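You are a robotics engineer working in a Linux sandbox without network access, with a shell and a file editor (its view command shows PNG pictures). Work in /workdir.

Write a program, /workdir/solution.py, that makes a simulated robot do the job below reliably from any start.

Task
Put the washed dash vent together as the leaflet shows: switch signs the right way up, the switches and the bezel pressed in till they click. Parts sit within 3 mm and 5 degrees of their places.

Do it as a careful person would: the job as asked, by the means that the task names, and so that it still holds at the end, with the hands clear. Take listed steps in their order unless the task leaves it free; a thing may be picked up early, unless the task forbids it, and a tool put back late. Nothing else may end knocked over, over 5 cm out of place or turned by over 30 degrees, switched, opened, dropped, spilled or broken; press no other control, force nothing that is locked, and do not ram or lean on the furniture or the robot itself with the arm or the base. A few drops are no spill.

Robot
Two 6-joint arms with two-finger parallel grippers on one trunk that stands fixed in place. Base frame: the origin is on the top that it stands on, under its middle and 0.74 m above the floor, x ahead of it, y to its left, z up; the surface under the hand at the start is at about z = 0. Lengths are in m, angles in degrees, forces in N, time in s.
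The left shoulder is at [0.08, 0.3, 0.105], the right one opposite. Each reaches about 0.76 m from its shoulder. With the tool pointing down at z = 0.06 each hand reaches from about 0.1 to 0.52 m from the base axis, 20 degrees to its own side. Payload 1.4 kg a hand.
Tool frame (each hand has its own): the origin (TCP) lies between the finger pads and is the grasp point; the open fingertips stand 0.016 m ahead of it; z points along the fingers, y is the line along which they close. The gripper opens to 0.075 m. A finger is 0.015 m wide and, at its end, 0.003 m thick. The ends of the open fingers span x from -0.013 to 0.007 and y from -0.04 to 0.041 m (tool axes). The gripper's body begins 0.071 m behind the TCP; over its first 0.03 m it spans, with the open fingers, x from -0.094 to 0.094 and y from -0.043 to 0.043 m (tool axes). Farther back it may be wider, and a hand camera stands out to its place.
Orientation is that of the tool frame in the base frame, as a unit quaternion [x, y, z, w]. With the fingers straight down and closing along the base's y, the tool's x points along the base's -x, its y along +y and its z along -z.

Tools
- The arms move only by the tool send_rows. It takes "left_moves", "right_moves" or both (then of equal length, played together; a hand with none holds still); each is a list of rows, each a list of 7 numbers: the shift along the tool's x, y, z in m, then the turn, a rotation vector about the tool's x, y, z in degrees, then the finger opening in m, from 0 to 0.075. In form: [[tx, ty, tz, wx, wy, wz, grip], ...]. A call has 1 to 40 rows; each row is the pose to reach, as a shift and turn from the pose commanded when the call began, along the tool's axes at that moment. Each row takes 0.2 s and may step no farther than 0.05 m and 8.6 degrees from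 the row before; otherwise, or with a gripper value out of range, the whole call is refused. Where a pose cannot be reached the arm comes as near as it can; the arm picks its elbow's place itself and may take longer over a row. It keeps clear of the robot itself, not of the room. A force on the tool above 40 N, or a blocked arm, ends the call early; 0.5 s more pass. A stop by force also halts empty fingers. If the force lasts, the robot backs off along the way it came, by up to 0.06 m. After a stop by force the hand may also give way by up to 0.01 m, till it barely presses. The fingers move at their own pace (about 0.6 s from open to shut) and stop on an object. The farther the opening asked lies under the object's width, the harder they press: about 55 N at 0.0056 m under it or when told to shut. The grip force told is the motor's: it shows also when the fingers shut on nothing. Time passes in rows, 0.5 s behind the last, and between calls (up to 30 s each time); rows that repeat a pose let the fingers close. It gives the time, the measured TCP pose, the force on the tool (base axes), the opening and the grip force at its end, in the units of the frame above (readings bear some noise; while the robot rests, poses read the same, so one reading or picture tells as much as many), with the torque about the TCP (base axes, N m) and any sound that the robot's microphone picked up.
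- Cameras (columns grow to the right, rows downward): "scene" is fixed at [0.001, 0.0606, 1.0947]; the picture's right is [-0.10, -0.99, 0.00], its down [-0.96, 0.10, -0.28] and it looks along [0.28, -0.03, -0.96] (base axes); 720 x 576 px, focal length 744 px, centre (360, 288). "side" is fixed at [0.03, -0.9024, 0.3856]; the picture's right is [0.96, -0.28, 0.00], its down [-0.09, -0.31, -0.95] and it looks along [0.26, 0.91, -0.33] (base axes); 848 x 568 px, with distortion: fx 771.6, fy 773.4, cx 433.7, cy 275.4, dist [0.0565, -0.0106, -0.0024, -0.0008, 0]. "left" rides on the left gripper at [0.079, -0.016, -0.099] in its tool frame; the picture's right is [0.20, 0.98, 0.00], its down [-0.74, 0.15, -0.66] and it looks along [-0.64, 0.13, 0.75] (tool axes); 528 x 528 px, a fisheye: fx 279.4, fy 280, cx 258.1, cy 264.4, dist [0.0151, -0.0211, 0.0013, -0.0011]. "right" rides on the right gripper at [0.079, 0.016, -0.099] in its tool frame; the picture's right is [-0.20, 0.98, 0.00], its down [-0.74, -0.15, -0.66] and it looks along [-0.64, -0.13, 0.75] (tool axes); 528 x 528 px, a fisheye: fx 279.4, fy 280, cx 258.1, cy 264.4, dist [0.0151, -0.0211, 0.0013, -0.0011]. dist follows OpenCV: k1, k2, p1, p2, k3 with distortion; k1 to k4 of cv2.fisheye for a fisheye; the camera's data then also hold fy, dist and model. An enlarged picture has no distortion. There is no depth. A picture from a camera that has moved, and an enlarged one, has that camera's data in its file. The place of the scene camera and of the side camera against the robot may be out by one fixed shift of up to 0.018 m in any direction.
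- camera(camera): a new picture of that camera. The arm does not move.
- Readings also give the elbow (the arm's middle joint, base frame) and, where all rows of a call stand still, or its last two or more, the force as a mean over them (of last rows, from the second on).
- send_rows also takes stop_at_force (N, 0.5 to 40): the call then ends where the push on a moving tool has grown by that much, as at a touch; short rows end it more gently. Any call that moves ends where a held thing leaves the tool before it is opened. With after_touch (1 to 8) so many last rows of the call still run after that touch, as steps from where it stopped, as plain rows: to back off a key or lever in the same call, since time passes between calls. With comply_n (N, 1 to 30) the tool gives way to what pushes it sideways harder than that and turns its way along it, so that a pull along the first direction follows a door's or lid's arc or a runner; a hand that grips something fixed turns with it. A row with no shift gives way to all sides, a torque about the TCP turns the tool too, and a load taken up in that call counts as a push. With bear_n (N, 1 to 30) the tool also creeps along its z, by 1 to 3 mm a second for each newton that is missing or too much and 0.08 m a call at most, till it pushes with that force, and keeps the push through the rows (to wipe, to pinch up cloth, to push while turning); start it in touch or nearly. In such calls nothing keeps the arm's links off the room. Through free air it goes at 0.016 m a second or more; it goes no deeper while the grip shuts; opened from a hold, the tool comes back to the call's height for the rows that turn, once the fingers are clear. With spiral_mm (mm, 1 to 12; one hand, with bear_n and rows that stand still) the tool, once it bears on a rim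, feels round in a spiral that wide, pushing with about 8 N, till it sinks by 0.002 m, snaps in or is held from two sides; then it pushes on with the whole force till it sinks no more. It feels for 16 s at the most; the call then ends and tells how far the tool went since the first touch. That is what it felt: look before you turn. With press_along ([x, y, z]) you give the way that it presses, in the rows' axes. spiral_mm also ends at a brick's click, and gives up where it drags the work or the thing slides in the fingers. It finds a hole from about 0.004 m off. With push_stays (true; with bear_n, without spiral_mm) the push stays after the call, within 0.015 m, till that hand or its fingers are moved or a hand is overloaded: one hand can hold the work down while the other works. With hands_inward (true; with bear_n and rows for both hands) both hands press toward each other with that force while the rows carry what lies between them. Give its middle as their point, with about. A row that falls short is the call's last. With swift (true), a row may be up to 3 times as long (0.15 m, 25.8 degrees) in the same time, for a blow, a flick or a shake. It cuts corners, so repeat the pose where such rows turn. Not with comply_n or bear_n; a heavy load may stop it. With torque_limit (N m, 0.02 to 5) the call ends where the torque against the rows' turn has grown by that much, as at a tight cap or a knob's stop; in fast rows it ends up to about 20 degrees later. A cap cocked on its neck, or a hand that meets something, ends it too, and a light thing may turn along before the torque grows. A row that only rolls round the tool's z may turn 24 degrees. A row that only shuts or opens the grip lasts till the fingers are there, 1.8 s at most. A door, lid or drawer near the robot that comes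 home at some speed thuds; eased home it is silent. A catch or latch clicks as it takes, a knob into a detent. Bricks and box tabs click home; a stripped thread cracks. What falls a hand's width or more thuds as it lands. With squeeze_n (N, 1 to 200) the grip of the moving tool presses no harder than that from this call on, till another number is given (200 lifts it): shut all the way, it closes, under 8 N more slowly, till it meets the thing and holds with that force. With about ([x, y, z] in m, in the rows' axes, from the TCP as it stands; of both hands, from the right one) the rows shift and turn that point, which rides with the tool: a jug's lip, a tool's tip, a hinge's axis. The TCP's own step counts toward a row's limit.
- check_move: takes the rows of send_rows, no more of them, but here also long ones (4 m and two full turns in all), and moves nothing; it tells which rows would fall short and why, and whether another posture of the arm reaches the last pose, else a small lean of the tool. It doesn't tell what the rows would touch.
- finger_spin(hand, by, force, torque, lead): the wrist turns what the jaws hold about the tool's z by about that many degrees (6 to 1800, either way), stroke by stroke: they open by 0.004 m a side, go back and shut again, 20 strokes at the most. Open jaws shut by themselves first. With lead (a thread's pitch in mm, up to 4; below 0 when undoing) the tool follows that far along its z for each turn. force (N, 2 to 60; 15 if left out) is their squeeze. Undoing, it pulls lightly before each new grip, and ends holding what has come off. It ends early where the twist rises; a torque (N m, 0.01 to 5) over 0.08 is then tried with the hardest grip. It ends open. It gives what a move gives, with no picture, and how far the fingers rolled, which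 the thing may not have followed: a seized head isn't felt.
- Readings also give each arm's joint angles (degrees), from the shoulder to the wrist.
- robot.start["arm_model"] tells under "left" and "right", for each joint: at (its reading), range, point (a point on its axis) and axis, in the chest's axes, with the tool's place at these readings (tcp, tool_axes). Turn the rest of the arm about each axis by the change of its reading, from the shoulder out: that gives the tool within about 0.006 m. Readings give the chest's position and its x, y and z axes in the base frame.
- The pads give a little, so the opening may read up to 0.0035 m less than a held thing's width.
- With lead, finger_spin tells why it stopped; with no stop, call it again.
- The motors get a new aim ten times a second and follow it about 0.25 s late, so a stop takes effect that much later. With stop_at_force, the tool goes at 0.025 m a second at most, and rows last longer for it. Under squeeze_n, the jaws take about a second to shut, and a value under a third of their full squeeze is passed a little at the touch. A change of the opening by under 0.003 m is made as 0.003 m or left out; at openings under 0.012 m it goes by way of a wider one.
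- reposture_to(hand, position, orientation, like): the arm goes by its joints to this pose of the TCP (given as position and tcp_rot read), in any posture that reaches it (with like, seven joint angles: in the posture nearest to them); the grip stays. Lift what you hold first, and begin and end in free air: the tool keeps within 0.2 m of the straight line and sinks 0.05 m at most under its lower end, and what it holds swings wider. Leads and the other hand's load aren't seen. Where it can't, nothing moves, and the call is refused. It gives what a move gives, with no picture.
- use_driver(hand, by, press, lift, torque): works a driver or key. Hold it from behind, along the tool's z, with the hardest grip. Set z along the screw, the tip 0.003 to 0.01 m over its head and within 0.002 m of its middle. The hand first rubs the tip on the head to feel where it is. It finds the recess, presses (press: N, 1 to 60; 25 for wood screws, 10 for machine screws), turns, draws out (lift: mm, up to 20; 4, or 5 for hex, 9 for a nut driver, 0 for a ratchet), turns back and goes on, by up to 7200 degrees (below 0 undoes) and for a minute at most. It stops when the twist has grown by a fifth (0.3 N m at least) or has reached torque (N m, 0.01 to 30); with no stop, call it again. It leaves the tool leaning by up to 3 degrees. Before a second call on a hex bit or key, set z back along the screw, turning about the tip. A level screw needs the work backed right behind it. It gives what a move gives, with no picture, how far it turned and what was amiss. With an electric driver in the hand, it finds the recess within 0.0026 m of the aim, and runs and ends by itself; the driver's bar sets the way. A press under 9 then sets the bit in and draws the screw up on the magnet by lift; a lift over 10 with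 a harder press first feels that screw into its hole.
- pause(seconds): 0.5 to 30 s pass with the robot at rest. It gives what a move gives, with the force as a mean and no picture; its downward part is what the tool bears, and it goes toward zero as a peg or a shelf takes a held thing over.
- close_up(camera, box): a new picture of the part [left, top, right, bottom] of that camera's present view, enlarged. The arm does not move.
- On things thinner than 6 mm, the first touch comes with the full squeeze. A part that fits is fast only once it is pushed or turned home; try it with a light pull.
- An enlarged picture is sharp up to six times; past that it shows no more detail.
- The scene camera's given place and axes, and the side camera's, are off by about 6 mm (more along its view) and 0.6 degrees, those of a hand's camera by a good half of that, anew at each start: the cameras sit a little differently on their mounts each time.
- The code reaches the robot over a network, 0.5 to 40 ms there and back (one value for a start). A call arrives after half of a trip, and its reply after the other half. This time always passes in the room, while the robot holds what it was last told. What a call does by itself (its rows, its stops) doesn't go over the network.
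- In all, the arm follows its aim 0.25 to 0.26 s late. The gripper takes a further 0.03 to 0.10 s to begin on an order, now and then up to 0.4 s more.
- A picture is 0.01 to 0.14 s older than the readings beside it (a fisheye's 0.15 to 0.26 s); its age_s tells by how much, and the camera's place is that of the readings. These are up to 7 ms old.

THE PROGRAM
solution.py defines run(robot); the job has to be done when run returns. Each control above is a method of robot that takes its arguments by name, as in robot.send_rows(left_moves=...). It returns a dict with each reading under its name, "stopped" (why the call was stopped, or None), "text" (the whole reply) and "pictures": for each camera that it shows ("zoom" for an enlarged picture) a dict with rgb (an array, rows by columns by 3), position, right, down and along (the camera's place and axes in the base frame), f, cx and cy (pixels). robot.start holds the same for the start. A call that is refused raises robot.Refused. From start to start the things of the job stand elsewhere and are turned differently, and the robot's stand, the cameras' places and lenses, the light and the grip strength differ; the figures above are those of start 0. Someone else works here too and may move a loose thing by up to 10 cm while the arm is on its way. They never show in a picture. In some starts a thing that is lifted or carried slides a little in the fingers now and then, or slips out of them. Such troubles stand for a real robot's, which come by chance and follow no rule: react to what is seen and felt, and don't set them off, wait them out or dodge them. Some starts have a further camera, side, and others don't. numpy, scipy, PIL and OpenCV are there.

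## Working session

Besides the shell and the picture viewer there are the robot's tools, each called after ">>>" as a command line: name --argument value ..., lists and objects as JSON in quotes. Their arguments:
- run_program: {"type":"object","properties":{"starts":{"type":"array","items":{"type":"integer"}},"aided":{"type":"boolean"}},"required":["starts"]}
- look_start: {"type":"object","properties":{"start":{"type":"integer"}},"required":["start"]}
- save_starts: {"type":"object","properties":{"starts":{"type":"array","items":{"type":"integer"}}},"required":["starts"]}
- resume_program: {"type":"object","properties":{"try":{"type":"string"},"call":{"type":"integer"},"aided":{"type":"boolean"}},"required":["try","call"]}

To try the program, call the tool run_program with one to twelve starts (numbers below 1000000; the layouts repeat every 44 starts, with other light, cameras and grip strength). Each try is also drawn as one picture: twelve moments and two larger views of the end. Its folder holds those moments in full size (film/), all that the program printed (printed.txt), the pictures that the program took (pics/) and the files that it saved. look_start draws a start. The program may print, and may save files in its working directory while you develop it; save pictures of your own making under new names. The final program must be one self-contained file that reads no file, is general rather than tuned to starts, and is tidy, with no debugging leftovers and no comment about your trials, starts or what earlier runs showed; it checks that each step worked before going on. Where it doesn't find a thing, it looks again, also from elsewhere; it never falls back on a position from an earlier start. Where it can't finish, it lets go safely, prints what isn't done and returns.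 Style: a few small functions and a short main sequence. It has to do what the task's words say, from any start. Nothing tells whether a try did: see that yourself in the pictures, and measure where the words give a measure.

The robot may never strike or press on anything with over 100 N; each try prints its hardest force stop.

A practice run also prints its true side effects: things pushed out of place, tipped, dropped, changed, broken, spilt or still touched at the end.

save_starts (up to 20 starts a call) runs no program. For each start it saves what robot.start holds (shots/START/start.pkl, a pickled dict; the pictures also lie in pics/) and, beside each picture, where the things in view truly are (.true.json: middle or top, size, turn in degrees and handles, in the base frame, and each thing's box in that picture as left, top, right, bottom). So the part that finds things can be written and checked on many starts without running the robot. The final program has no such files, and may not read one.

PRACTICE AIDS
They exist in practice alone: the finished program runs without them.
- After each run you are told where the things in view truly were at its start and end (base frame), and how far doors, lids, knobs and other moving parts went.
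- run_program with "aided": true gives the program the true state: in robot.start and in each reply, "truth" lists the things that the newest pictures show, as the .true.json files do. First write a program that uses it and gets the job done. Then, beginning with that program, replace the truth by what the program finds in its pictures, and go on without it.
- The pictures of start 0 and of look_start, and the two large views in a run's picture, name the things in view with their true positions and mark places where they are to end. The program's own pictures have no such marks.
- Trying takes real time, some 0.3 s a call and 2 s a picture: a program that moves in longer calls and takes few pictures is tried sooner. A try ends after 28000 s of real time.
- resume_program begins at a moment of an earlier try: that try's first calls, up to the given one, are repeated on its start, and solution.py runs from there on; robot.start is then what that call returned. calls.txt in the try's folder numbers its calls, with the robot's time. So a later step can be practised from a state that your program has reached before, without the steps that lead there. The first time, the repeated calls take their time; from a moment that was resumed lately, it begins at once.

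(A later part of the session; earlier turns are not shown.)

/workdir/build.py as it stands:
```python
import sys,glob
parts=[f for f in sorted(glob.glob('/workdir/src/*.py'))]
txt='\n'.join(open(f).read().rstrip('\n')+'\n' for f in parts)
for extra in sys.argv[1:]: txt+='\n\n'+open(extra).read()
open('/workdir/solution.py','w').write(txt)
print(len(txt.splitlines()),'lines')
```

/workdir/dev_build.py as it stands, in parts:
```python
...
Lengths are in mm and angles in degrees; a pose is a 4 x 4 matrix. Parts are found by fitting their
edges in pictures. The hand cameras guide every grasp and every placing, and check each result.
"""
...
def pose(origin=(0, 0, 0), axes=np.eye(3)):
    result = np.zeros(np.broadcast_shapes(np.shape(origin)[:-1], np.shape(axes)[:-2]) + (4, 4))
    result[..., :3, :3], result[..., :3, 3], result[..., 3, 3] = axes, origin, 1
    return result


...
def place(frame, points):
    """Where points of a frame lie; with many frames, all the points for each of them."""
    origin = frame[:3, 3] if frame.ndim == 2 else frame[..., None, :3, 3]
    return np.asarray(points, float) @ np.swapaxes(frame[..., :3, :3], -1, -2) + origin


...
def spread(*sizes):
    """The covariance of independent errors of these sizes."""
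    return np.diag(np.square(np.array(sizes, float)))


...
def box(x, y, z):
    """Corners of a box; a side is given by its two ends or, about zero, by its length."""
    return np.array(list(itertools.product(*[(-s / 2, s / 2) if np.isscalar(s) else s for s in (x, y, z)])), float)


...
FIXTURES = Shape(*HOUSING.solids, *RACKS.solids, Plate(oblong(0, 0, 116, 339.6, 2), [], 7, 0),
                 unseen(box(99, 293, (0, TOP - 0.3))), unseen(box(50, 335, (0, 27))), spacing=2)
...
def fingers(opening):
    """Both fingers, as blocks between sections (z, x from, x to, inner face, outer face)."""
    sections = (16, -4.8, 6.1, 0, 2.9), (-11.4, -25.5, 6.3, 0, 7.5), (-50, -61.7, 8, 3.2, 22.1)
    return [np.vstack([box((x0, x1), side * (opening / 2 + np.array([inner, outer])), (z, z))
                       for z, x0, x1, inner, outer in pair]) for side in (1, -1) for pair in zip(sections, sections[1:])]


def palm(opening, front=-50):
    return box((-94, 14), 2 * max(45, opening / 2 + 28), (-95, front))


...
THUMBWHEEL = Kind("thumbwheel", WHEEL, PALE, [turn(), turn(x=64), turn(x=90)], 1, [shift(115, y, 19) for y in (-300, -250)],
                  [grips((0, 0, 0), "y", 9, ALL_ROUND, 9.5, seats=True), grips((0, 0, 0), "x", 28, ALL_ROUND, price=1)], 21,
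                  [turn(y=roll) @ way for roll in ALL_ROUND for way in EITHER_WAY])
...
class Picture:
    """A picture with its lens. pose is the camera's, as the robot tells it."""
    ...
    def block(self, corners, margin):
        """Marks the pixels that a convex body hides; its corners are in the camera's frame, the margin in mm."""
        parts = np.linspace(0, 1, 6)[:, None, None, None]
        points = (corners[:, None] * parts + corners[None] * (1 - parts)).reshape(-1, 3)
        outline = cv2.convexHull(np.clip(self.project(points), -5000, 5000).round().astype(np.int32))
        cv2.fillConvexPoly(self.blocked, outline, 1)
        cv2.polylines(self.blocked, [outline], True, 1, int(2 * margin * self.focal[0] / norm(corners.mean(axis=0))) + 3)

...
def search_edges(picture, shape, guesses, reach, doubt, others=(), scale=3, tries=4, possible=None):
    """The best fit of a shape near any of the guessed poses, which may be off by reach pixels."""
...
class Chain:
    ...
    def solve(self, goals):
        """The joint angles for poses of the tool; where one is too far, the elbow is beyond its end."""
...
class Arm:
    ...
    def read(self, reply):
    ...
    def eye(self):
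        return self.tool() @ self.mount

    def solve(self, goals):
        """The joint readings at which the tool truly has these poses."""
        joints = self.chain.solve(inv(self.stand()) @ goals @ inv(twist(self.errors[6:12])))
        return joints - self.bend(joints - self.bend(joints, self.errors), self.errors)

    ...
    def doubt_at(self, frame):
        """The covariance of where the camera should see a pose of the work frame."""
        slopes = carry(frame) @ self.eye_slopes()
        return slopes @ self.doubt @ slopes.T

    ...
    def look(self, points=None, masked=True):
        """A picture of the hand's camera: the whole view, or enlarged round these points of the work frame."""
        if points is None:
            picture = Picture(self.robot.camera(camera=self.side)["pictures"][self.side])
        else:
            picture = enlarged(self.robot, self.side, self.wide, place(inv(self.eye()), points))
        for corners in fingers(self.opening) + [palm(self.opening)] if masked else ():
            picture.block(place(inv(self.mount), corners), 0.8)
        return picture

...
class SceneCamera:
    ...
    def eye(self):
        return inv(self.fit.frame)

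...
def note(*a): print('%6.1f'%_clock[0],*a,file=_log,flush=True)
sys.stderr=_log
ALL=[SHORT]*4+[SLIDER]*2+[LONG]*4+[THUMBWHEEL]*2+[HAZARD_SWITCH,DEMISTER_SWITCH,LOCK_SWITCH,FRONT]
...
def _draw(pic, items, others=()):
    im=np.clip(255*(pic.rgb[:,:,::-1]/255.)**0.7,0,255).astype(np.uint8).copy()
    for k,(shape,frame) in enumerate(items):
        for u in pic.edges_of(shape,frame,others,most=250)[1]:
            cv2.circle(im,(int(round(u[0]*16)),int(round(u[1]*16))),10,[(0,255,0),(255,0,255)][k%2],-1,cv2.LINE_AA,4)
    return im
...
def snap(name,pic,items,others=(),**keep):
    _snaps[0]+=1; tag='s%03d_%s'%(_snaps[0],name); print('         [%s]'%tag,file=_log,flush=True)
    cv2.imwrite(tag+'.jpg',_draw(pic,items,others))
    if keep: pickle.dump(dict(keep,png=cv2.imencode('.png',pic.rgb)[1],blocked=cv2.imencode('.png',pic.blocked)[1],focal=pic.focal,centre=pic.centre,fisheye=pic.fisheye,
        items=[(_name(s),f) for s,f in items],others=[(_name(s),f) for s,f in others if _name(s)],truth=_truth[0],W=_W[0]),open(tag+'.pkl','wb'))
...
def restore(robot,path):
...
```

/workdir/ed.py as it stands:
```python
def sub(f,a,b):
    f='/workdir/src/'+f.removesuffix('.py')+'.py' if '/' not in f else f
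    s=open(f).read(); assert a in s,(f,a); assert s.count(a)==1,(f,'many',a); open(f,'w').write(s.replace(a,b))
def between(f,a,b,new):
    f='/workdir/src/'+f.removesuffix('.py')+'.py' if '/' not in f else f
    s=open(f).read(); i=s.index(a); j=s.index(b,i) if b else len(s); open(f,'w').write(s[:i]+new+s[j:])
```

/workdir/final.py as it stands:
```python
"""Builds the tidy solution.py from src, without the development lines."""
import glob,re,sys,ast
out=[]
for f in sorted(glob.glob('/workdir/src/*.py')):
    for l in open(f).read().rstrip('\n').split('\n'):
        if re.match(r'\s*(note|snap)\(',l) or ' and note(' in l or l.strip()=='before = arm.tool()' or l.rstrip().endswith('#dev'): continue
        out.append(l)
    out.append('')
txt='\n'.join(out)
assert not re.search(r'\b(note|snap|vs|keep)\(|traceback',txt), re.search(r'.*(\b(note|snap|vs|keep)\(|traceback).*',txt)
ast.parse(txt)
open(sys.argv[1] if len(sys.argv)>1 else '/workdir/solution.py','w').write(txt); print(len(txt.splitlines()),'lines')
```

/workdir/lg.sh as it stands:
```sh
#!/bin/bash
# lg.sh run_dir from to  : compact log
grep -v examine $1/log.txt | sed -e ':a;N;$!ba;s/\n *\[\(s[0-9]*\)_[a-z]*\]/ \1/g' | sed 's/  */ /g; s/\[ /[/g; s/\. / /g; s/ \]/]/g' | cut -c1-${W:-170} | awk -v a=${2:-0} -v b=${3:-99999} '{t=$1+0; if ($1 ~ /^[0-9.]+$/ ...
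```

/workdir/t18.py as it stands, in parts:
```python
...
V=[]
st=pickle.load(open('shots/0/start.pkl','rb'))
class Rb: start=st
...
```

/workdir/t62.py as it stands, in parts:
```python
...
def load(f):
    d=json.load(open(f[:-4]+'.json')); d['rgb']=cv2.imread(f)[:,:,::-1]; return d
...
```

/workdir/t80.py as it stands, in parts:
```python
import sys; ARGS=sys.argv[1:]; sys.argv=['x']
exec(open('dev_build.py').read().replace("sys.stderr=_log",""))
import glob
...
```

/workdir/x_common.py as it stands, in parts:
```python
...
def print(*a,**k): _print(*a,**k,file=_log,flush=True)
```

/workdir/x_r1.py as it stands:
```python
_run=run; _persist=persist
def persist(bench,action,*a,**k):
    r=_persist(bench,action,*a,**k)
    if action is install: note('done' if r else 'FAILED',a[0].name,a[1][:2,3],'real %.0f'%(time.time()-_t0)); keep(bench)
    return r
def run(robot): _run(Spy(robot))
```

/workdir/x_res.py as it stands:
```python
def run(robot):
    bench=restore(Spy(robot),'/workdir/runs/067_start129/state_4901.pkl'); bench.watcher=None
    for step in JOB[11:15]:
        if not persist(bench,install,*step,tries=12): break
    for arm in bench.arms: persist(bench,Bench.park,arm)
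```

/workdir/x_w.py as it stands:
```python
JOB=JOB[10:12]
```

View /workdir/v/a.png

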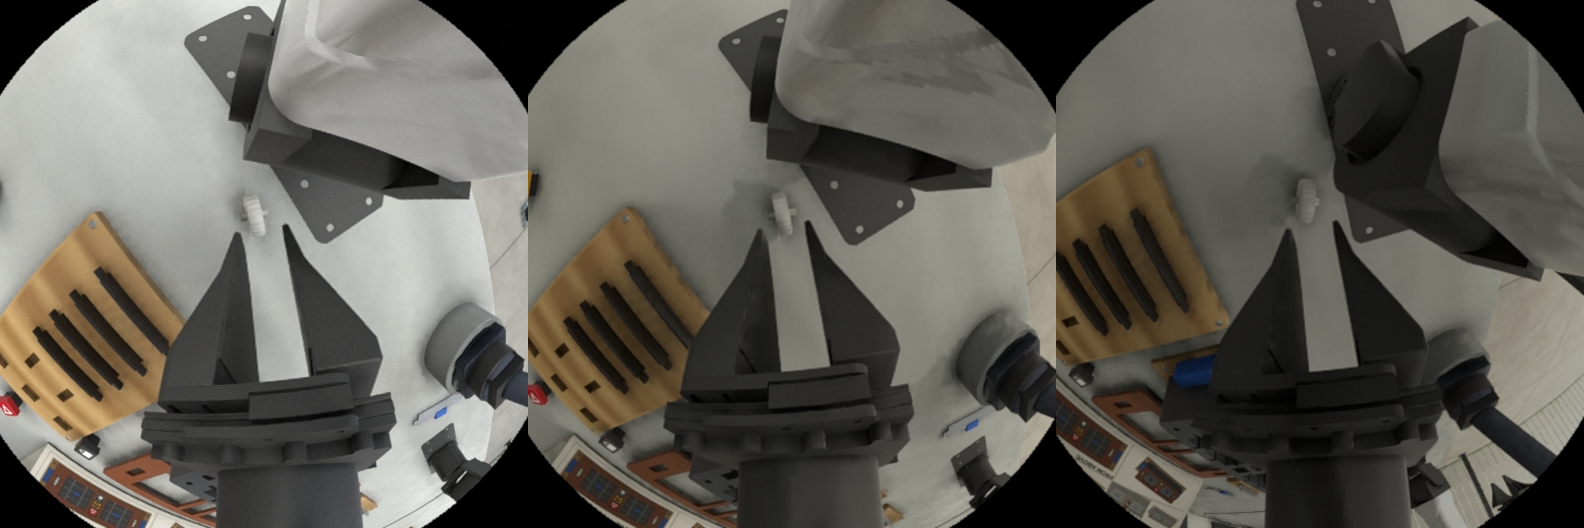

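```bash
cd /workdir && sed -n 88,135p src/c_parts.py; grep -n "class Picture" -A62 src/d_vision.py | sed -n 1,75p
```

```text
PINCH = 11.0    # parts are gripped this far ahead of the TCP, 5 mm short of the fingertips


def fingers(opening):
    """Both fingers, as blocks between sections (z, x from, x to, inner face, outer face)."""
    sections = (16, -4.8, 6.1, 0, 2.9), (-11.4, -25.5, 6.3, 0, 7.5), (-50, -61.7, 8, 3.2, 22.1)
    return [np.vstack([box((x0, x1), side * (opening / 2 + np.array([inner, outer])), (z, z))
                       for z, x0, x1, inner, outer in pair]) for side in (1, -1) for pair in zip(sections, sections[1:])]


def palm(opening, front=-50):
    return box((-94, 14), 2 * max(45, opening / 2 + 28), (-95, front))


def hand_body(opening):
    """The fingers' roots, their slide, its motor, the camera and the camera's stalk."""
    roots = np.vstack([box((-62, 8), opening + 45, (-50, -50)), box((-94, 12), opening + 56, (-71, -62))])
    return [roots, palm(opening, -71), box((-76, -12), 62, (-175, -95)), box((74, 106), 66, (-126, -95)), box((-12, 80), 40, (-135, -108))]


@functools.cache
def hand_shape(opening):
    return Shape(*map(unseen, fingers(opening) + [palm(opening)]))


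@functools.cache
def hand_points(opening):
    """Points along the edges of the fingers, and of the rest of the hand."""
    return [np.vstack([np.vstack([corners, Shape(Block(corners), spacing=spacing).points]) for corners in blocks])
            for blocks, spacing in ((fingers(opening), 6), (hand_body(opening), 25))]


# ---------------------------------------------------------------- the kinds of parts

GRIP = np.dtype([("pose", float, (4, 4)), ("width", float), ("price", float), ("seats", bool), ("floor", bool)])
FROM_ABOVE, ALL_ROUND = range(-50, 51, 10), range(0, 360, 10)
FROM_BOTH_FACES = [*range(-40, 41, 10), *range(140, 221, 10)]
ONE_WAY, EITHER_WAY, EVERY_WAY, ACROSS = yaws([0]), yaws((0, 180)), yaws(ALL_ROUND), turn(z=90)


def grips(at, across, width, pitches, short=0.0, price=0.0, seats=False, floor=False):
    """Poses of the tool that close along a part's axis, on a point or that far short of it.

    Some can seat the part, and some need the fingertips on the floor.
    """
    axis = {"x": turn(z=90), "y": np.eye(4), "z": turn(x=90)}[across]
    return np.array([(shift(*at) @ axis @ turn(y=180 + pitch) @ turn(z=flip) @ shift(z=-PINCH - short), width, price, seats, floor)
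                     for pitch in pitches for flip in (0, 180)], GRIP)
7:class Picture:
8-    """A picture with its lens. pose is the camera's, as the robot tells it."""
9-
10-    def __init__(self, data):
11-        self.rgb = np.ascontiguousarray(data["rgb"][:, :, :3])
12-        self.pose = pose(np.array(data["position"]) * 1000, Rotation.from_matrix(
13-            np.array([data["right"], data["down"], data["along"]]).T).as_matrix())
14-        self.focal = np.array([data["f"], data.get("fy", data["f"])])
15-        self.centre = np.array([data["cx"], data["cy"]]) - 0.5
16-        self.size = np.array(self.rgb.shape[1::-1])
17-        self.fisheye = list(data["dist"]) if data.get("model") == "fisheye" else None
18-        self.tones = cv2.GaussianBlur(self.rgb.astype(np.float32) + 25, (0, 0), 0.7)
19-        self.blocked, self.maps = np.zeros(self.rgb.shape[:2], np.uint8), {}
20-
21-    def project(self, points):
22-        """Pixels of points that are given in the camera's frame."""
23-        across, depth = points[..., :2], points[..., 2:]
24-        if self.fisheye is None:
25-            return self.centre + self.focal * across / np.maximum(depth, 1.0)
26-        radius = norm(across, axis=-1, keepdims=True) + 1e-9
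27-        angle = np.arctan2(radius, depth)
28-        bent = angle * (1 + sum(k * angle ** (2 * i + 2) for i, k in enumerate(self.fisheye)))
29-        return self.centre + self.focal * across * bent / radius
30-
31-    def inside(self, pixels, margin=3):
32-        within = ((pixels > margin) & (pixels < self.size - 1 - margin)).all(axis=-1)
33-        if self.fisheye is not None:
34-            within &= norm(pixels - self.centre, axis=-1) < self.focal[0] * 1.05
35-        column, row = np.moveaxis(np.clip(pixels, 0, self.size - 1).astype(int), -1, 0)
36-        return within & (self.blocked[row, column] == 0)
37-
38-    def block(self, corners, margin):
39-        """Marks the pixels that a convex body hides; its corners are in the camera's frame, the margin in mm."""
40-        parts = np.linspace(0, 1, 6)[:, None, None, None]
41-        points = (corners[:, None] * parts + corners[None] * (1 - parts)).reshape(-1, 3)
42-        outline = cv2.convexHull(np.clip(self.project(points), -5000, 5000).round().astype(np.int32))
43-        cv2.fillConvexPoly(self.blocked, outline, 1)
44-        cv2.polylines(self.blocked, [outline], True, 1, int(2 * margin * self.focal[0] / norm(corners.mean(axis=0))) + 3)
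45-
46-    def sample(self, pixels, image=None):
47-        pixels = pixels.astype(np.float32)
48-        return cv2.remap(self.tones if image is None else image, pixels[..., 0], pixels[..., 1],
49-                         cv2.INTER_LINEAR, borderMode=cv2.BORDER_REPLICATE)
50-
51-    def edges_of(self, shape, frame, others=(), most=500):
52-        """Those edge points of a shape that show, with their pixels and the normals there.
53-
54-        frame is the shape's pose in the camera's frame; others are (shape, frame) that may hide it.
55-        """
56-        seen = shape.showing(inv(frame)[:3, 3])
57-        points = place(frame, shape.points[seen])
58-        pixels = self.project(points)
59-        along = self.project(points + shape.along[seen] @ frame[:3, :3].T * 0.1) - pixels
60-        keep = self.inside(pixels) & (points[:, 2] > 10) & (norm(along, axis=1) > 0.02 * self.focal[0] / norm(points, axis=1))
61-        for other, other_frame in others:
62-            back = inv(other_frame)
63-            keep[keep] = ~other.hides(place(back, points[keep]), back[:3, 3])
64-        keep = np.flatnonzero(keep)
65-        keep = keep[np.linspace(0, len(keep) - 1, min(most, len(keep))).astype(int)]
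66-        return seen[keep], pixels[keep], unit(along[keep])[:, ::-1] * (1, -1)
67-
68-    def crossings(self, pixels, normals, reach):
69-        """Offsets and strengths (0 to 1) of the picture's edges along each normal."""
```

```bash
cd /workdir && cat > t81.py <<'E'
import sys; ARGS=sys.argv[1:]; sys.argv=['x']
exec(open('dev_build.py').read().replace("sys.stderr=_log",""))
import json
class R: start={}; Refused=Exception
def note(*a): print(*a)
out=[]
for run,st,pic in (('132',525,811),('176',462,784),('176',462,1085)):
    d='runs/070_start'+run; bench=restore(R(),d+'/state_%d.pkl'%st); arm=bench.arms[1]
    data=json.load(open(d+'/pics/%d_right.json'%pic)); data['rgb']=cv2.imread(d+'/pics/%d_right.png'%pic)[:,:,::-1]
    first=json.load(open(d+'/pics/000_right.json')); first['rgb']=data['rgb']
    p=Picture(data)
    s0=pickle.load(open('shots/0/start.pkl','rb'))
    told=inv(pose(np.array(s0['right_position'])*1000,Rotation.from_quat(s0['right_tcp_rot']).as_matrix()))@Picture(s0['pictures']['right']).pose
    told[:3,:3]=arm.mount[:3,:3]
    arm.joints=arm.chain.solve(p.pose@inv(told)); arm.aim=arm.joints.copy(); arm.opening=21
    print(arm.joints)
    for extra in ([],[box((-80,-8),66,(-200,-95))]):
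        p=Picture(data)
        for c in fingers(21)+[palm(21)]+extra: p.block(place(inv(arm.mount),c),0.8)
        hiding=bench.hiding(arm); exp=inv(arm.eye())
        fit=search_edges(p,FIXTURES,[exp],12,4*arm.doubt_at(np.eye(4))+spread(4,4,4,.5,.5,.5),hiding,2,2)
        print(fit.support,fit.least,fit.count)
        if not extra:
            im=_draw(p,[(FIXTURES,fit.frame)],hiding); im[p.blocked>0,2]=200; out.append(im)
cv2.imwrite('v/a.png',np.hstack(out))
E
python3 t81.py
```

```text
[ 43.5  -5.2 128.8  84.1  87.9 -30.6]
0.4442058552271994 0.36869261853658564 500
0.9411196467412698 0.9253494291482562 407
[ 46.6  -4.1 128.9  83.5  90.1 -26.7]
0.520915223508608 0.4351561312628179 500
0.8887423728649181 0.8716294280642745 416
[ 45.4 -18.9 133.4  82.3  86.  -47.1]
0.8346172024844015 0.7343014964761615 342
0.843648241486774 0.7234361916458065 320
```

View /workdir/v/a.png

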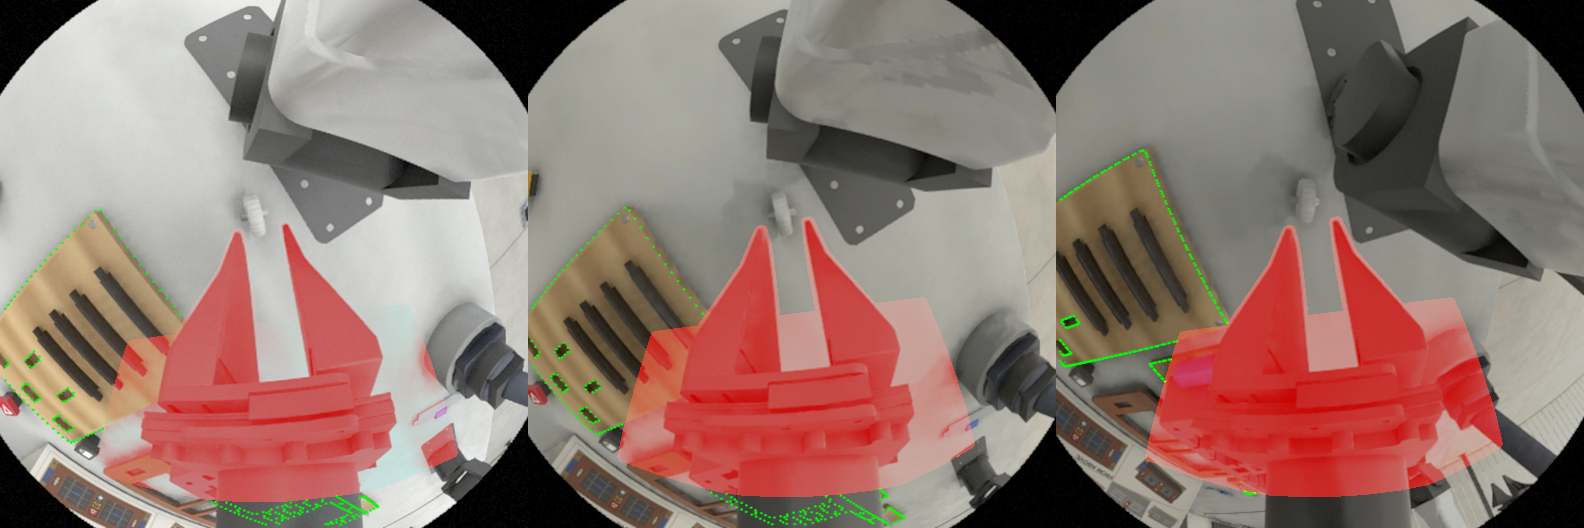

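```bash
cd /workdir && for r in 052_start91 063_start175 067_start129; do echo == $r; W=190 ./lg.sh runs/$r 0 3000 | grep -B5 -A5 "missed the thumbwheel" | grep -v "locate\|sight any" | cut -c1-170; done; grep -h "closed .* of 9.0" runs/0[5-7]*/log.txt | awk '{print $3}' | sort -n | uniq -c | tr '\n' ';'
```

```text
== 052_start91
 948.1 sight thumbwheel 0.69 0.52 170 [-0.3 -0.6 -0 0.8 0.1 0.2] TRUE [-133 -292 15.] err [-0.6 0.3 0.1] tilt 0/2 yaw -15 s132
 950.6 reach [-0.2 -0.4 1.8 0.4 0.4 0.1] lag [0.6 0.2 0.8 -0.6 -1 0.6] short [-0.5 -0.8 -0.3 0.4 -0.2 -0.4]
 950.6 sight thumbwheel 0.83 0.73 159 [0.2 -0.1 0.7 0.1 -0.8 0.2] TRUE [-133 -292 15.] err [-0.4 0.2 0.8] tilt 0/3 yaw -15 s133
 952.2 reach [-0.4 -0.6 1.8 0.1 0.3 0] lag [-0.4 0.4 0.6 -0.3 -0.8 -0.5] short [0.6 -0.6 -0.4 0.7 0.2 0.5]
 953.1 closed 17.8 of 9.0
 954.4 SETBACK Setback('the right hand missed the thumbwheel') [('install', 1945), ('advance', 1915), ('pick', 1702), ('close_on', 1652)]
 965.2 sight thumbwheel 0.66 0.62 172 [0 3.9 -0.3 -1.3 -0.5 -0.5] TRUE [-133 -289 15.] err [-0.4 1.1 0.5] tilt 11/4 yaw -15 s134
 969.7 pick thumbwheel right [-133.4 -287.9 15.5] width 9.0 tool z [-2.3 -0.4 -9.7] (12, 0)
== 063_start175
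 832.1 sight thumbwheel 0.79 0.76 151 [-0 0.3 -0 -0.2 0.5 0.1] TRUE [-226 -65 15.] err [-0.2 -0.2 -0.2] tilt 0/4 yaw -83 s122
 833.9 reach [0.8 -0.5 2.8 -0 0.7 0.7] lag [-0.1 -0.3 0.6 1.2 2.9 1.7] short [-1.1 -1.3 -0.4 2.1 1.9 0.7]
 834.8 reach [-0.8 0.7 1.9 -0.1 0.1 -0.1] lag [-0.8 -1.4 -1.4 2.2 2 1.3] short [0.2 -0.4 -0.4 1 -0.2 -0.4]
 835.7 reach [0.3 1.2 1.4 -0.2 0 0.3] lag [-0.5 -1.4 -1.6 2.4 -0.2 -0.3] short [-0.7 0 -0.2 0.3 -0 0.3]
 836.7 closed 0.0 of 9.0
 837.6 SETBACK Setback('the left hand missed the thumbwheel') [('install', 1955), ('advance', 1925), ('pick', 1713), ('close_on', 1663)]
 857.3 sight thumbwheel 0.28 0.24 178 [-8.2 -2.7 -3.1 51.2 24.8 49.6] TRUE [-242 -67 15.] err [7.7 -0.9 -3.2] tilt 56/58 yaw -83 s123
 857.3 SETBACK Setback('the thumbwheel is not where it was') [('persist', 1988), ('install', 1955), ('advance', 1918), ('sight', 1551)]
 868.2 survey [('beze', 156, 0, 17, 0.9), ('haza', 125, -401, 28, 0.76), ('demi', 130, -461, 28, 0.8), ('lock', 165, -223, 30, 1.58), ('thum', -242, -67, 15, 0.42)]
== 067_start129
 817.2 reach [-0.2 -0.5 0.8 0.1 0.1 -0.1] lag [0.8 0.3 -1.1 0.7 -0.9 0.5] short [-0.2 -0.2 -0.1 0.3 -0.2 0.1]
 817.2 sight thumbwheel 0.84 0.75 137 [-0.1 0.3 0.4 -0 0.4 0.2] TRUE [-91 -217 15.] err [-0.3 0.3 0.4] tilt 0/1 yaw -12 s119
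 819.1 reach [2.7 -0.1 0.6 -0.2 0.9 0.1] lag [0.1 0.6 0.7 -1.8 0.7 -0.4] short [0.4 -0.4 -0.3 -0.8 0.8 0.4]
 820.0 reach [-0.1 1 0.5 -0.4 0.2 0.3] lag [0.6 -1.2 -0.9 -1.4 1.8 0.3] short [0.1 -0.2 0.1 0.4 0.8 -0.4]
 820.9 closed 0.0 of 9.0
 821.9 SETBACK Setback('the right hand missed the thumbwheel') [('install', 1964), ('advance', 1934), ('pick', 1722), ('close_on', 1672)]
 835.2 sight thumbwheel 0.69 0.63 178 [-1.3 0.9 -0.3 -0.7 1.5 1.2] TRUE [327 -296 15.] err [-0.8 0.7 -0.3] tilt 0/3 yaw -166 s120
 835.2 pick thumbwheel right [326.2 -295.3 14.7] width 9.0 tool z [2.5 -1.6 -9.6] (-12, 0)
      2 0.0;      4 7.7;      6 7.8;     14 7.9;     23 8.0;     31 8.1;     24 8.2;     16 8.3;      9 8.4;      2 8.5;      1 17.8;      1 17.9;
```

```bash
cd /workdir && python3 - <<'E'
from ed import *
sub('c_parts','''PINCH = 11.0    # parts are gripped this far ahead of the TCP, 5 mm short of the fingertips
''','''PINCH = 11.0    # parts are gripped this far ahead of the TCP, 5 mm short of the fingertips
MOTOR = box((-76, -12), 62, (-175, -95))
''')
sub('c_parts','palm(opening, -71), box((-76, -12), 62, (-175, -95)), box','palm(opening, -71), MOTOR, box')
sub('f_arm','fingers(self.opening) + [palm(self.opening)] if masked','fingers(self.opening) + [palm(self.opening), MOTOR] if masked')
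sub('c_parts','ALL_ROUND, 9.5, seats=True','ALL_ROUND, 10.3, seats=True')
E
python3 build.py x_dev.py x_r1.py >/dev/null; cp solution.py dev_build.py
sed -i 's/for extra in (\[\],\[box((-80,-8),66,(-200,-95))\]):/for extra in ([],[MOTOR]):/; s/if not extra:/if extra:/' t81.py; python3 t81.py; python3 build.py x_dev.py x_r1.py x_w.py
```

```text
[ 43.5  -5.2 128.8  84.1  87.9 -30.6]
0.4442058552271994 0.36869261853658564 500
0.9411196467412698 0.9253494291482562 407
[ 46.6  -4.1 128.9  83.5  90.1 -26.7]
0.520915223508608 0.4351561312628179 500
0.8887423728649181 0.8716294280642745 416
[ 45.4 -18.9 133.4  82.3  86.  -47.1]
0.8346172024844015 0.7343014964761615 342
0.843648241486774 0.7234361916458065 320
2122 lines
```

View /workdir/v/a.png

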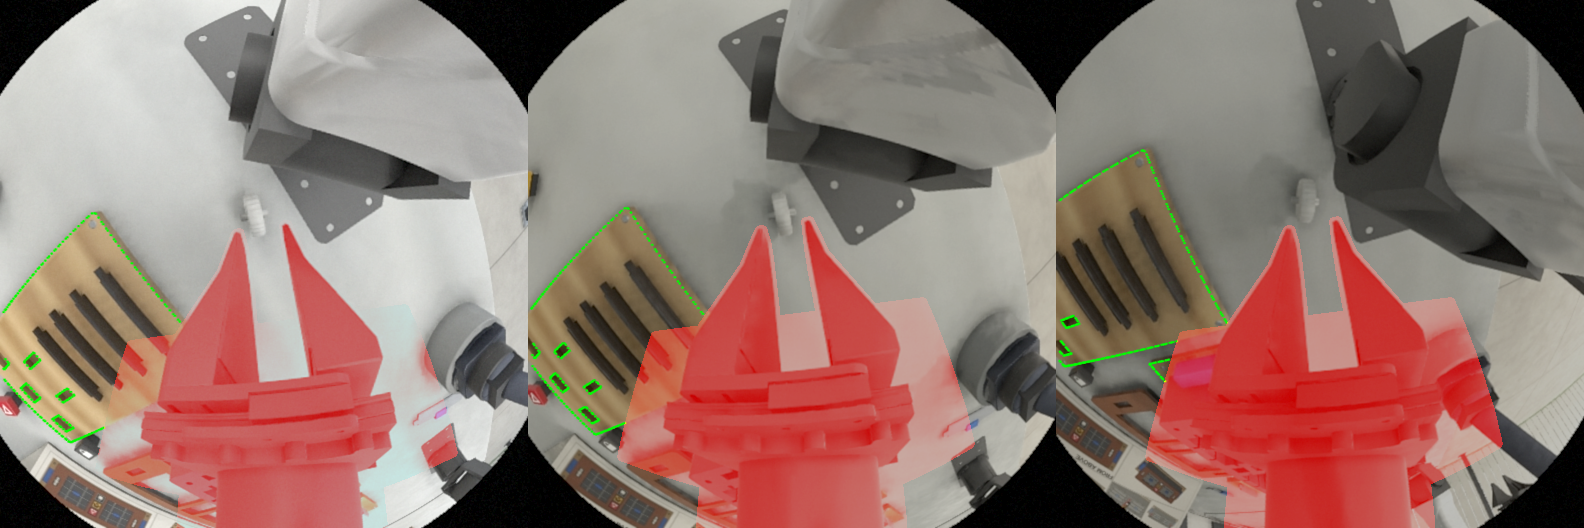

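```bash
cd /workdir && cat > t82.py <<'E'
import sys; ARGS=sys.argv[1:]; sys.argv=['x']
exec(open('dev_build.py').read().replace("sys.stderr=_log",""))
import glob
class R: start={}; Refused=Exception
bench=restore(R(),'runs/067_start129/state_4901.pkl'); n=0; worst=[]
for f in glob.glob('runs/067_start1[23]*/s*_*.pkl'):
    if 'state' in f: continue
    s=pickle.load(open(f,'rb')); b=cv2.imdecode(s['blocked'],0)
    for arm in bench.arms:
        p=object.__new__(Picture); p.focal,p.centre,p.fisheye=s['focal'],s['centre'],s['fisheye']; p.blocked=np.zeros_like(b)
        p.block(place(inv(arm.mount),MOTOR),0.8); worst.append((((p.blocked>0)&(b==0)).mean(),f))
worst.sort(reverse=True); print(len(worst),worst[:4])
E
python3 t82.py
```

```text
1030 [(np.float64(0.09011636248852158), 'runs/067_start120/s172_sight.pkl'), (np.float64(0.0678840966483012), 'runs/067_start120/s172_sight.pkl'), (np.float64(0.0), 'runs/067_start130/s202_inspect.pkl'), (np.float64(0.0), 'runs/067_start130/s202_inspect.pkl')]
```

>>> run_program --starts '[132,176,264,308,165]' --aided true

```text
start 132: the program ran to its end; ended at 223 s after 1119 calls; force stops 0; side effects: none; picture: runs/071_start132/film.png
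truly, at the start (base frame, m): short vane middle [0.24, -0.245, 0.016], turned -90.0 degrees; short vane middle [0.272, -0.245, 0.016], turned -90.0 degrees; short vane middle [0.304, -0.245, 0.016], turned -90.0 degrees; short vane middle [0.336, -0.245, 0.016], turned -90.0 degrees; long vane middle [0.25, 0.305, 0.017], turned -90.0 degrees; long vane middle [0.282, 0.305, 0.017], turned -90.0 degrees; long vane middle [0.346, 0.305, 0.017], turned -90.0 degrees; long vane middle [0.41, 0.305, 0.017], turned -90.0 degrees; slider vane middle [0.045, 0.116, 0.004], turned 163.0 degrees; slider vane middle [0.512, 0.361, 0.004], turned -80.0 degrees; vent thumbwheel middle [0.184, -0.027, 0.015], turned -65.0 degrees; vent thumbwheel middle [0.125, -0.254, 0.015], turned -21.0 degrees; hazard switch middle [0.491, -0.252, 0.014], turned 159.0 degrees; demister switch middle [0.302, -0.417, 0.014], turned 41.0 degrees; lock switch middle [0.431, -0.153, 0.014], turned -171.0 degrees; vent bezel middle [0.412, 0.044, 0.009], turned -89.0 degrees
truly, at the end (base frame, m): short vane middle [0.24, -0.245, 0.016], turned -90.0 degrees; short vane middle [0.272, -0.245, 0.016], turned -90.0 degrees; short vane middle [0.304, -0.245, 0.016], turned -90.0 degrees; short vane middle [0.336, -0.245, 0.016], turned -90.0 degrees; long vane middle [0.25, 0.305, 0.017], turned -90.0 degrees; long vane middle [0.282, 0.305, 0.017], turned -90.0 degrees; long vane middle [0.346, 0.305, 0.017], turned -90.0 degrees; long vane middle [0.41, 0.305, 0.017], turned -90.0 degrees; slider vane middle [0.045, 0.116, 0.004], turned 163.0 degrees; slider vane middle [0.512, 0.361, 0.004], turned -80.0 degrees; vent thumbwheel middle [0.27, 0.161, 0.062], turned -90.0 degrees; vent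 thumbwheel middle [0.27, -0.101, 0.062], turned 90.0 degrees; hazard switch middle [0.491, -0.252, 0.014], turned 159.0 degrees; demister switch middle [0.302, -0.417, 0.014], turned 41.0 degrees; lock switch middle [0.431, -0.153, 0.014], turned -171.0 degrees; vent bezel middle [0.412, 0.044, 0.009], turned -89.0 degrees
setback: the right hand doesn't get to the thumbwheel
not done: bezel, slider vane, hazard switch, demister switch, short vane, lock switch, long vane

start 176: the program ran to its end; ended at 228 s after 1080 calls; force stops 0; side effects: none; picture: runs/071_start176/film.png
truly, at the start (base frame, m): short vane middle [0.24, -0.245, 0.016], turned -90.0 degrees; short vane middle [0.272, -0.245, 0.016], turned -90.0 degrees; short vane middle [0.304, -0.245, 0.016], turned -90.0 degrees; short vane middle [0.336, -0.245, 0.016], turned -90.0 degrees; long vane middle [0.25, 0.305, 0.017], turned -90.0 degrees; long vane middle [0.282, 0.305, 0.017], turned -90.0 degrees; long vane middle [0.346, 0.305, 0.017], turned -90.0 degrees; long vane middle [0.41, 0.305, 0.017], turned -90.0 degrees; slider vane middle [0.045, 0.116, 0.004], turned 163.0 degrees; slider vane middle [0.512, 0.361, 0.004], turned -80.0 degrees; vent thumbwheel middle [0.184, -0.027, 0.015], turned -65.0 degrees; vent thumbwheel middle [0.125, -0.254, 0.015], turned -21.0 degrees; hazard switch middle [0.491, -0.252, 0.014], turned 159.0 degrees; demister switch middle [0.302, -0.417, 0.014], turned 41.0 degrees; lock switch middle [0.431, -0.153, 0.014], turned -171.0 degrees; vent bezel middle [0.412, 0.044, 0.009], turned -89.0 degrees
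truly, at the end (base frame, m): short vane middle [0.24, -0.245, 0.016], turned -90.0 degrees; short vane middle [0.272, -0.245, 0.016], turned -90.0 degrees; short vane middle [0.304, -0.245, 0.016], turned -90.0 degrees; short vane middle [0.336, -0.245, 0.016], turned -90.0 degrees; long vane middle [0.25, 0.305, 0.017], turned -90.0 degrees; long vane middle [0.282, 0.305, 0.017], turned -90.0 degrees; long vane middle [0.346, 0.305, 0.017], turned -90.0 degrees; long vane middle [0.41, 0.305, 0.017], turned -90.0 degrees; slider vane middle [0.045, 0.116, 0.004], turned 163.0 degrees; slider vane middle [0.512, 0.361, 0.004], turned -80.0 degrees; vent thumbwheel middle [0.27, 0.161, 0.062], turned 90.0 degrees; vent thumbwheel middle [0.27, -0.101, 0.062], turned 91.0 degrees; hazard switch middle [0.491, -0.252, 0.014], turned 159.0 degrees; demister switch middle [0.302, -0.417, 0.014], turned 41.0 degrees; lock switch middle [0.431, -0.153, 0.014], turned -171.0 degrees; vent bezel middle [0.412, 0.044, 0.009], turned -89.0 degrees
setback: the right hand doesn't get to the thumbwheel
not done: bezel, slider vane, hazard switch, demister switch, short vane, lock switch, long vane

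start 264: the program ran to its end; ended at 433 s after 1603 calls; force stops 0; side effects: none; picture: runs/071_start264/film.png
truly, at the start (base frame, m): short vane middle [0.24, -0.245, 0.016], turned -90.0 degrees; short vane middle [0.272, -0.245, 0.016], turned -90.0 degrees; short vane middle [0.304, -0.245, 0.016], turned -90.0 degrees; short vane middle [0.336, -0.245, 0.016], turned -90.0 degrees; long vane middle [0.25, 0.305, 0.017], turned -90.0 degrees; long vane middle [0.282, 0.305, 0.017], turned -90.0 degrees; long vane middle [0.346, 0.305, 0.017], turned -90.0 degrees; long vane middle [0.41, 0.305, 0.017], turned -90.0 degrees; slider vane middle [0.045, 0.116, 0.004], turned 163.0 degrees; slider vane middle [0.512, 0.361, 0.004], turned -80.0 degrees; vent thumbwheel middle [0.184, -0.027, 0.015], turned -65.0 degrees; vent thumbwheel middle [0.125, -0.254, 0.015], turned -21.0 degrees; hazard switch middle [0.491, -0.252, 0.014], turned 159.0 degrees; demister switch middle [0.302, -0.417, 0.014], turned 41.0 degrees; lock switch middle [0.431, -0.153, 0.014], turned -171.0 degrees; vent bezel middle [0.412, 0.044, 0.009], turned -89.0 degrees
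truly, at the end (base frame, m): short vane middle [0.24, -0.245, 0.016], turned -90.0 degrees; short vane middle [0.272, -0.245, 0.016], turned -90.0 degrees; short vane middle [0.304, -0.245, 0.016], turned -90.0 degrees; short vane middle [0.336, -0.245, 0.016], turned -90.0 degrees; long vane middle [0.25, 0.305, 0.017], turned -90.0 degrees; long vane middle [0.282, 0.305, 0.017], turned -90.0 degrees; long vane middle [0.346, 0.305, 0.017], turned -90.0 degrees; long vane middle [0.41, 0.305, 0.017], turned -90.0 degrees; slider vane middle [0.045, 0.116, 0.004], turned 163.0 degrees; slider vane middle [0.512, 0.361, 0.004], turned -80.0 degrees; vent thumbwheel middle [0.27, 0.161, 0.062], turned 90.0 degrees; vent thumbwheel middle [0.27, -0.101, 0.062], turned 90.0 degrees; hazard switch middle [0.491, -0.252, 0.014], turned 159.0 degrees; demister switch middle [0.302, -0.417, 0.014], turned 41.0 degrees; lock switch middle [0.431, -0.153, 0.014], turned -171.0 degrees; vent bezel middle [0.412, 0.044, 0.009], turned -89.0 degrees
setback: the left hand doesn't get to the thumbwheel
setback: the left hand doesn't get to the thumbwheel
setback: the left hand doesn't get to the thumbwheel
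setback: the left hand has no room at the thumbwheel
not done: bezel, slider vane, hazard switch, demister switch, short vane, lock switch, long vane

start 308: the program ran to its end; ended at 199 s after 492 calls; force stops 0; side effects: none; picture: runs/071_start308/film.png
truly, at the start (base frame, m): short vane middle [0.24, -0.245, 0.016], turned -90.0 degrees; short vane middle [0.272, -0.245, 0.016], turned -90.0 degrees; short vane middle [0.304, -0.245, 0.016], turned -90.0 degrees; short vane middle [0.336, -0.245, 0.016], turned -90.0 degrees; long vane middle [0.25, 0.305, 0.017], turned -90.0 degrees; long vane middle [0.282, 0.305, 0.017], turned -90.0 degrees; long vane middle [0.346, 0.305, 0.017], turned -90.0 degrees; long vane middle [0.41, 0.305, 0.017], turned -90.0 degrees; slider vane middle [0.045, 0.116, 0.004], turned 163.0 degrees; slider vane middle [0.512, 0.361, 0.004], turned -80.0 degrees; vent thumbwheel middle [0.184, -0.027, 0.015], turned -65.0 degrees; vent thumbwheel middle [0.125, -0.254, 0.015], turned -21.0 degrees; hazard switch middle [0.491, -0.252, 0.014], turned 159.0 degrees; demister switch middle [0.302, -0.417, 0.014], turned 41.0 degrees; lock switch middle [0.431, -0.153, 0.014], turned -171.0 degrees; vent bezel middle [0.412, 0.044, 0.009], turned -89.0 degrees
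truly, at the end (base frame, m): short vane middle [0.24, -0.245, 0.016], turned -90.0 degrees; short vane middle [0.272, -0.245, 0.016], turned -90.0 degrees; short vane middle [0.304, -0.245, 0.016], turned -90.0 degrees; short vane middle [0.336, -0.245, 0.016], turned -90.0 degrees; long vane middle [0.25, 0.305, 0.017], turned -90.0 degrees; long vane middle [0.282, 0.305, 0.017], turned -90.0 degrees; long vane middle [0.346, 0.305, 0.017], turned -90.0 degrees; long vane middle [0.41, 0.305, 0.017], turned -90.0 degrees; slider vane middle [0.045, 0.116, 0.004], turned 163.0 degrees; slider vane middle [0.512, 0.361, 0.004], turned -80.0 degrees; vent thumbwheel middle [0.27, 0.161, 0.062], turned 91.0 degrees; vent thumbwheel middle [0.27, -0.101, 0.062], turned 90.0 degrees; hazard switch middle [0.491, -0.252, 0.014], turned 159.0 degrees; demister switch middle [0.302, -0.417, 0.014], turned 41.0 degrees; lock switch middle [0.431, -0.153, 0.014], turned -171.0 degrees; vent bezel middle [0.412, 0.044, 0.009], turned -89.0 degrees
not done: bezel, slider vane, hazard switch, demister switch, short vane, lock switch, long vane

start 165: the program ran to its end; ended at 209 s after 846 calls; force stops 0; side effects: none; picture: runs/071_start165/film.png
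truly, at the start (base frame, m): short vane middle [0.24, -0.245, 0.016], turned -90.0 degrees; short vane middle [0.272, -0.245, 0.016], turned -90.0 degrees; short vane middle [0.304, -0.245, 0.016], turned -90.0 degrees; short vane middle [0.336, -0.245, 0.016], turned -90.0 degrees; long vane middle [0.25, 0.305, 0.017], turned -90.0 degrees; long vane middle [0.282, 0.305, 0.017], turned -90.0 degrees; long vane middle [0.346, 0.305, 0.017], turned -90.0 degrees; long vane middle [0.41, 0.305, 0.017], turned -90.0 degrees; slider vane middle [0.184, 0.026, 0.004], turned 69.0 degrees; slider vane middle [0.515, 0.299, 0.004], turned -143.0 degrees; vent thumbwheel middle [0.339, -0.386, 0.015], turned -26.0 degrees; vent thumbwheel middle [0.131, -0.214, 0.015], turned 40.0 degrees; hazard switch middle [0.435, -0.245, 0.016], turned -90.0 degrees; demister switch middle [0.582, -0.264, 0.014], turned 168.0 degrees; lock switch middle [0.511, -0.087, 0.014], turned 26.0 degrees; vent bezel middle [0.416, 0.05, 0.009], turned -88.0 degrees
truly, at the end (base frame, m): short vane middle [0.24, -0.246, 0.016], turned -90.0 degrees; short vane middle [0.272, -0.245, 0.016], turned -90.0 degrees; short vane middle [0.304, -0.245, 0.016], turned -90.0 degrees; short vane middle [0.336, -0.245, 0.016], turned -90.0 degrees; long vane middle [0.25, 0.305, 0.017], turned -90.0 degrees; long vane middle [0.282, 0.305, 0.017], turned -90.0 degrees; long vane middle [0.346, 0.305, 0.017], turned -90.0 degrees; long vane middle [0.41, 0.305, 0.017], turned -90.0 degrees; slider vane middle [0.184, 0.026, 0.004], turned 69.0 degrees; slider vane middle [0.515, 0.299, 0.004], turned -143.0 degrees; vent thumbwheel middle [0.27, -0.101, 0.062], turned -91.0 degrees; vent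 thumbwheel middle [0.27, 0.161, 0.062], turned -90.0 degrees; hazard switch middle [0.435, -0.245, 0.016], turned -90.0 degrees; demister switch middle [0.582, -0.264, 0.014], turned 168.0 degrees; lock switch middle [0.511, -0.087, 0.014], turned 26.0 degrees; vent bezel middle [0.416, 0.05, 0.009], turned -88.0 degrees
not done: bezel, slider vane, hazard switch, demister switch, short vane, lock switch, long vane
```

```bash
cd /workdir; cp bak/final_069.py solution.py; for s in 264 132 176; do echo == $s; W=175 ./lg.sh runs/071_start$s 0 500 | sed -n '/done thumbwheel/,$p' | grep "pick\|SETBACK\|closed\|short None\|reach" | awk '/reach/{r=$0;next} /short None/{s=$0;next} {if(/SETBACK|closed/){if(s)print s; if(r)print r}; s="";r="";print}' | head -24; done
```

```text
== 264
 133.8 pick thumbwheel left [-145 -283.6 15.3] width 9.0 tool z [-1.7 -6.3 -7.6] (12, 20)
 163.0 reach [3.3 4.9 1.6 -0.3 0.4 -0.3] lag [1.2 -2 -0.1 -0.3 -1.1 1.5] short [0.8 -0.5 -0 -0.1 -0.2 0.1]
 163.0 SETBACK Setback("the left hand doesn't get to the thumbwheel") [('install', 1974), ('advance', 1944), ('pick', 1731), ('come_to', 1724)]
 179.8 pick thumbwheel left [-146.7 -284.9 14.1] width 9.0 tool z [-0.2 -7.5 -6.6] (0, 20)
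 207.0 short None [81.3 33.2 90.6 5.5 83.4 -7.1] [81.9 34.4 93.6 3.1 83.1 -6.9]
 207.0 reach [-15.4 4.4 -6.8 -0.5 -0.9 -0] lag [0 0 0 0 0 0.] short [1 1 3.4 -4.4 -0.3 0.2]
 207.0 SETBACK Setback("the left hand doesn't get to the thumbwheel") [('install', 1974), ('advance', 1944), ('pick', 1731), ('come_to', 1724)]
 223.9 pick thumbwheel left [-147.2 -287.5 13.8] width 9.0 tool z [-1.8 -6.2 -7.7] (12, 20)
 249.2 short None [78.4 41.5 73 27.7 73 -3.7] [78.4 42.6 74.6 25 72.5 -4.1]
 249.2 reach [-0.5 -1.5 -6.5 -0.2 0.9 -0.5] lag [0 0 0 0 0 0.] short [0 0.7 1.3 -5.1 -0.7 -0.4]
 249.2 SETBACK Setback("the left hand doesn't get to the thumbwheel") [('install', 1974), ('advance', 1944), ('pick', 1731), ('come_to', 1724)]
 265.8 pick thumbwheel left [-148.1 -287.5 13.5] width 9.0 tool z [-0.8 -6.4 -7.6] (-12, 0)
 283.9 SETBACK Setback('the left hand has no room at the thumbwheel') [('advance', 1944), ('pick', 1731), ('come_to', 1717), ('stance', 1667)]
 342.5 pick thumbwheel left [-145.9 -286 15] width 9.0 tool z [-3.6 -4 -8.4] (0, -20)
 372.7 reach [4.2 -0.1 1.7 0.2 0.5 -0.3] lag [0.9 -1.6 1.6 -1 0.1 0.5] short [0.2 -0.2 -0.6 -0.2 -0.4 0.2]
 374.0 closed 8.1 of 9.0
== 132
 131.3 pick thumbwheel right [-145.2 -283.5 15.5] width 9.0 tool z [-3.1 -2.7 -9.1] (-12, 0)
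 151.7 short None [44.3 -3.2 135.3 75.8 86.4 -31.2] [43.2 -1.8 137.9 71 86.9 -30.6]
 151.7 reach [6.8 5.9 -11.5 -0.7 1.5 -0.8] lag [0 0 0 0 0 0.] short [-2.2 1.2 2.9 -9.8 0.7 0.5]
 151.7 SETBACK Setback("the right hand doesn't get to the thumbwheel") [('install', 1974), ('advance', 1944), ('pick', 1731), ('come_to', 1724)]
 162.7 pick thumbwheel left [-145.5 -283.7 16.4] width 9.0 tool z [-3 -6.4 -7] (22, 20)
 189.6 reach [-0.9 -0.2 0 -0 -0.1 -0.2] lag [0.6 0.8 0.8 -1 0 -1.4] short [-0.2 -0.2 0.3 -0 -0 -0.4]
 190.6 closed 8.0 of 9.0
== 176
 135.3 pick thumbwheel right [-144.9 -283.5 14.8] width 9.0 tool z [-3 -2.3 -9.3] (-12, 0)
 153.4 short None [43 -4.5 135.7 75.2 86.6 -32.2] [42.4 -5.6 138.9 70.4 85.7 -31.3]
 153.4 reach [6.5 2.3 -11.9 -0.5 2.4 -0.6] lag [0 0 0 0 0 0.] short [-0.9 -0.6 3.6 -9.8 -1.9 1.1]
 153.4 SETBACK Setback("the right hand doesn't get to the thumbwheel") [('install', 1974), ('advance', 1944), ('pick', 1731), ('come_to', 1724)]
 164.4 pick thumbwheel left [-146.4 -283.4 16.2] width 9.0 tool z [-3.1 -6.1 -7.3] (22, 20)
 190.2 reach [-0.8 -1.5 -0.8 0.2 0.1 0.1] lag [-0.2 0.3 2.3 -1.6 0.6 0.9] short [-0.2 0 0.2 -0.6 0.2 -0.1]
 191.1 closed 7.8 of 9.0
```

```bash
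cd /workdir && python3 final.py && python3 -c "import solution" && grep -c "note(\|snap(\|traceback\|open(" solution.py; awk 'length>140' solution.py | wc -l; rm -rf bak/src_072; cp -r src bak/src_072; cp solution.py bak/final_072.py; diff bak/final_069.py solution.py; ls -d runs/*_start{352,261,252,218,219,232,134,135,137,138,139,140} 2>/dev/null
```

```text
1993 lines
0
0
302a303
> MOTOR = box((-76, -12), 62, (-175, -95))
319c320
<     return [roots, palm(opening, -71), box((-76, -12), 62, (-175, -95)), box((74, 106), 66, (-126, -95)), box((-12, 80), 40, (-135, -108))]
---
>     return [roots, palm(opening, -71), MOTOR, box((74, 106), 66, (-126, -95)), box((-12, 80), 40, (-135, -108))]
410c411
<                   [grips((0, 0, 0), "y", 9, ALL_ROUND, 9.5, seats=True), grips((0, 0, 0), "x", 28, ALL_ROUND, price=1)], 21,
---
>                   [grips((0, 0, 0), "y", 9, ALL_ROUND, 10.3, seats=True), grips((0, 0, 0), "x", 28, ALL_ROUND, price=1)], 21,
810c811
<         for corners in fingers(self.opening) + [palm(self.opening)] if masked else ():
---
>         for corners in fingers(self.opening) + [palm(self.opening), MOTOR] if masked else ():
```

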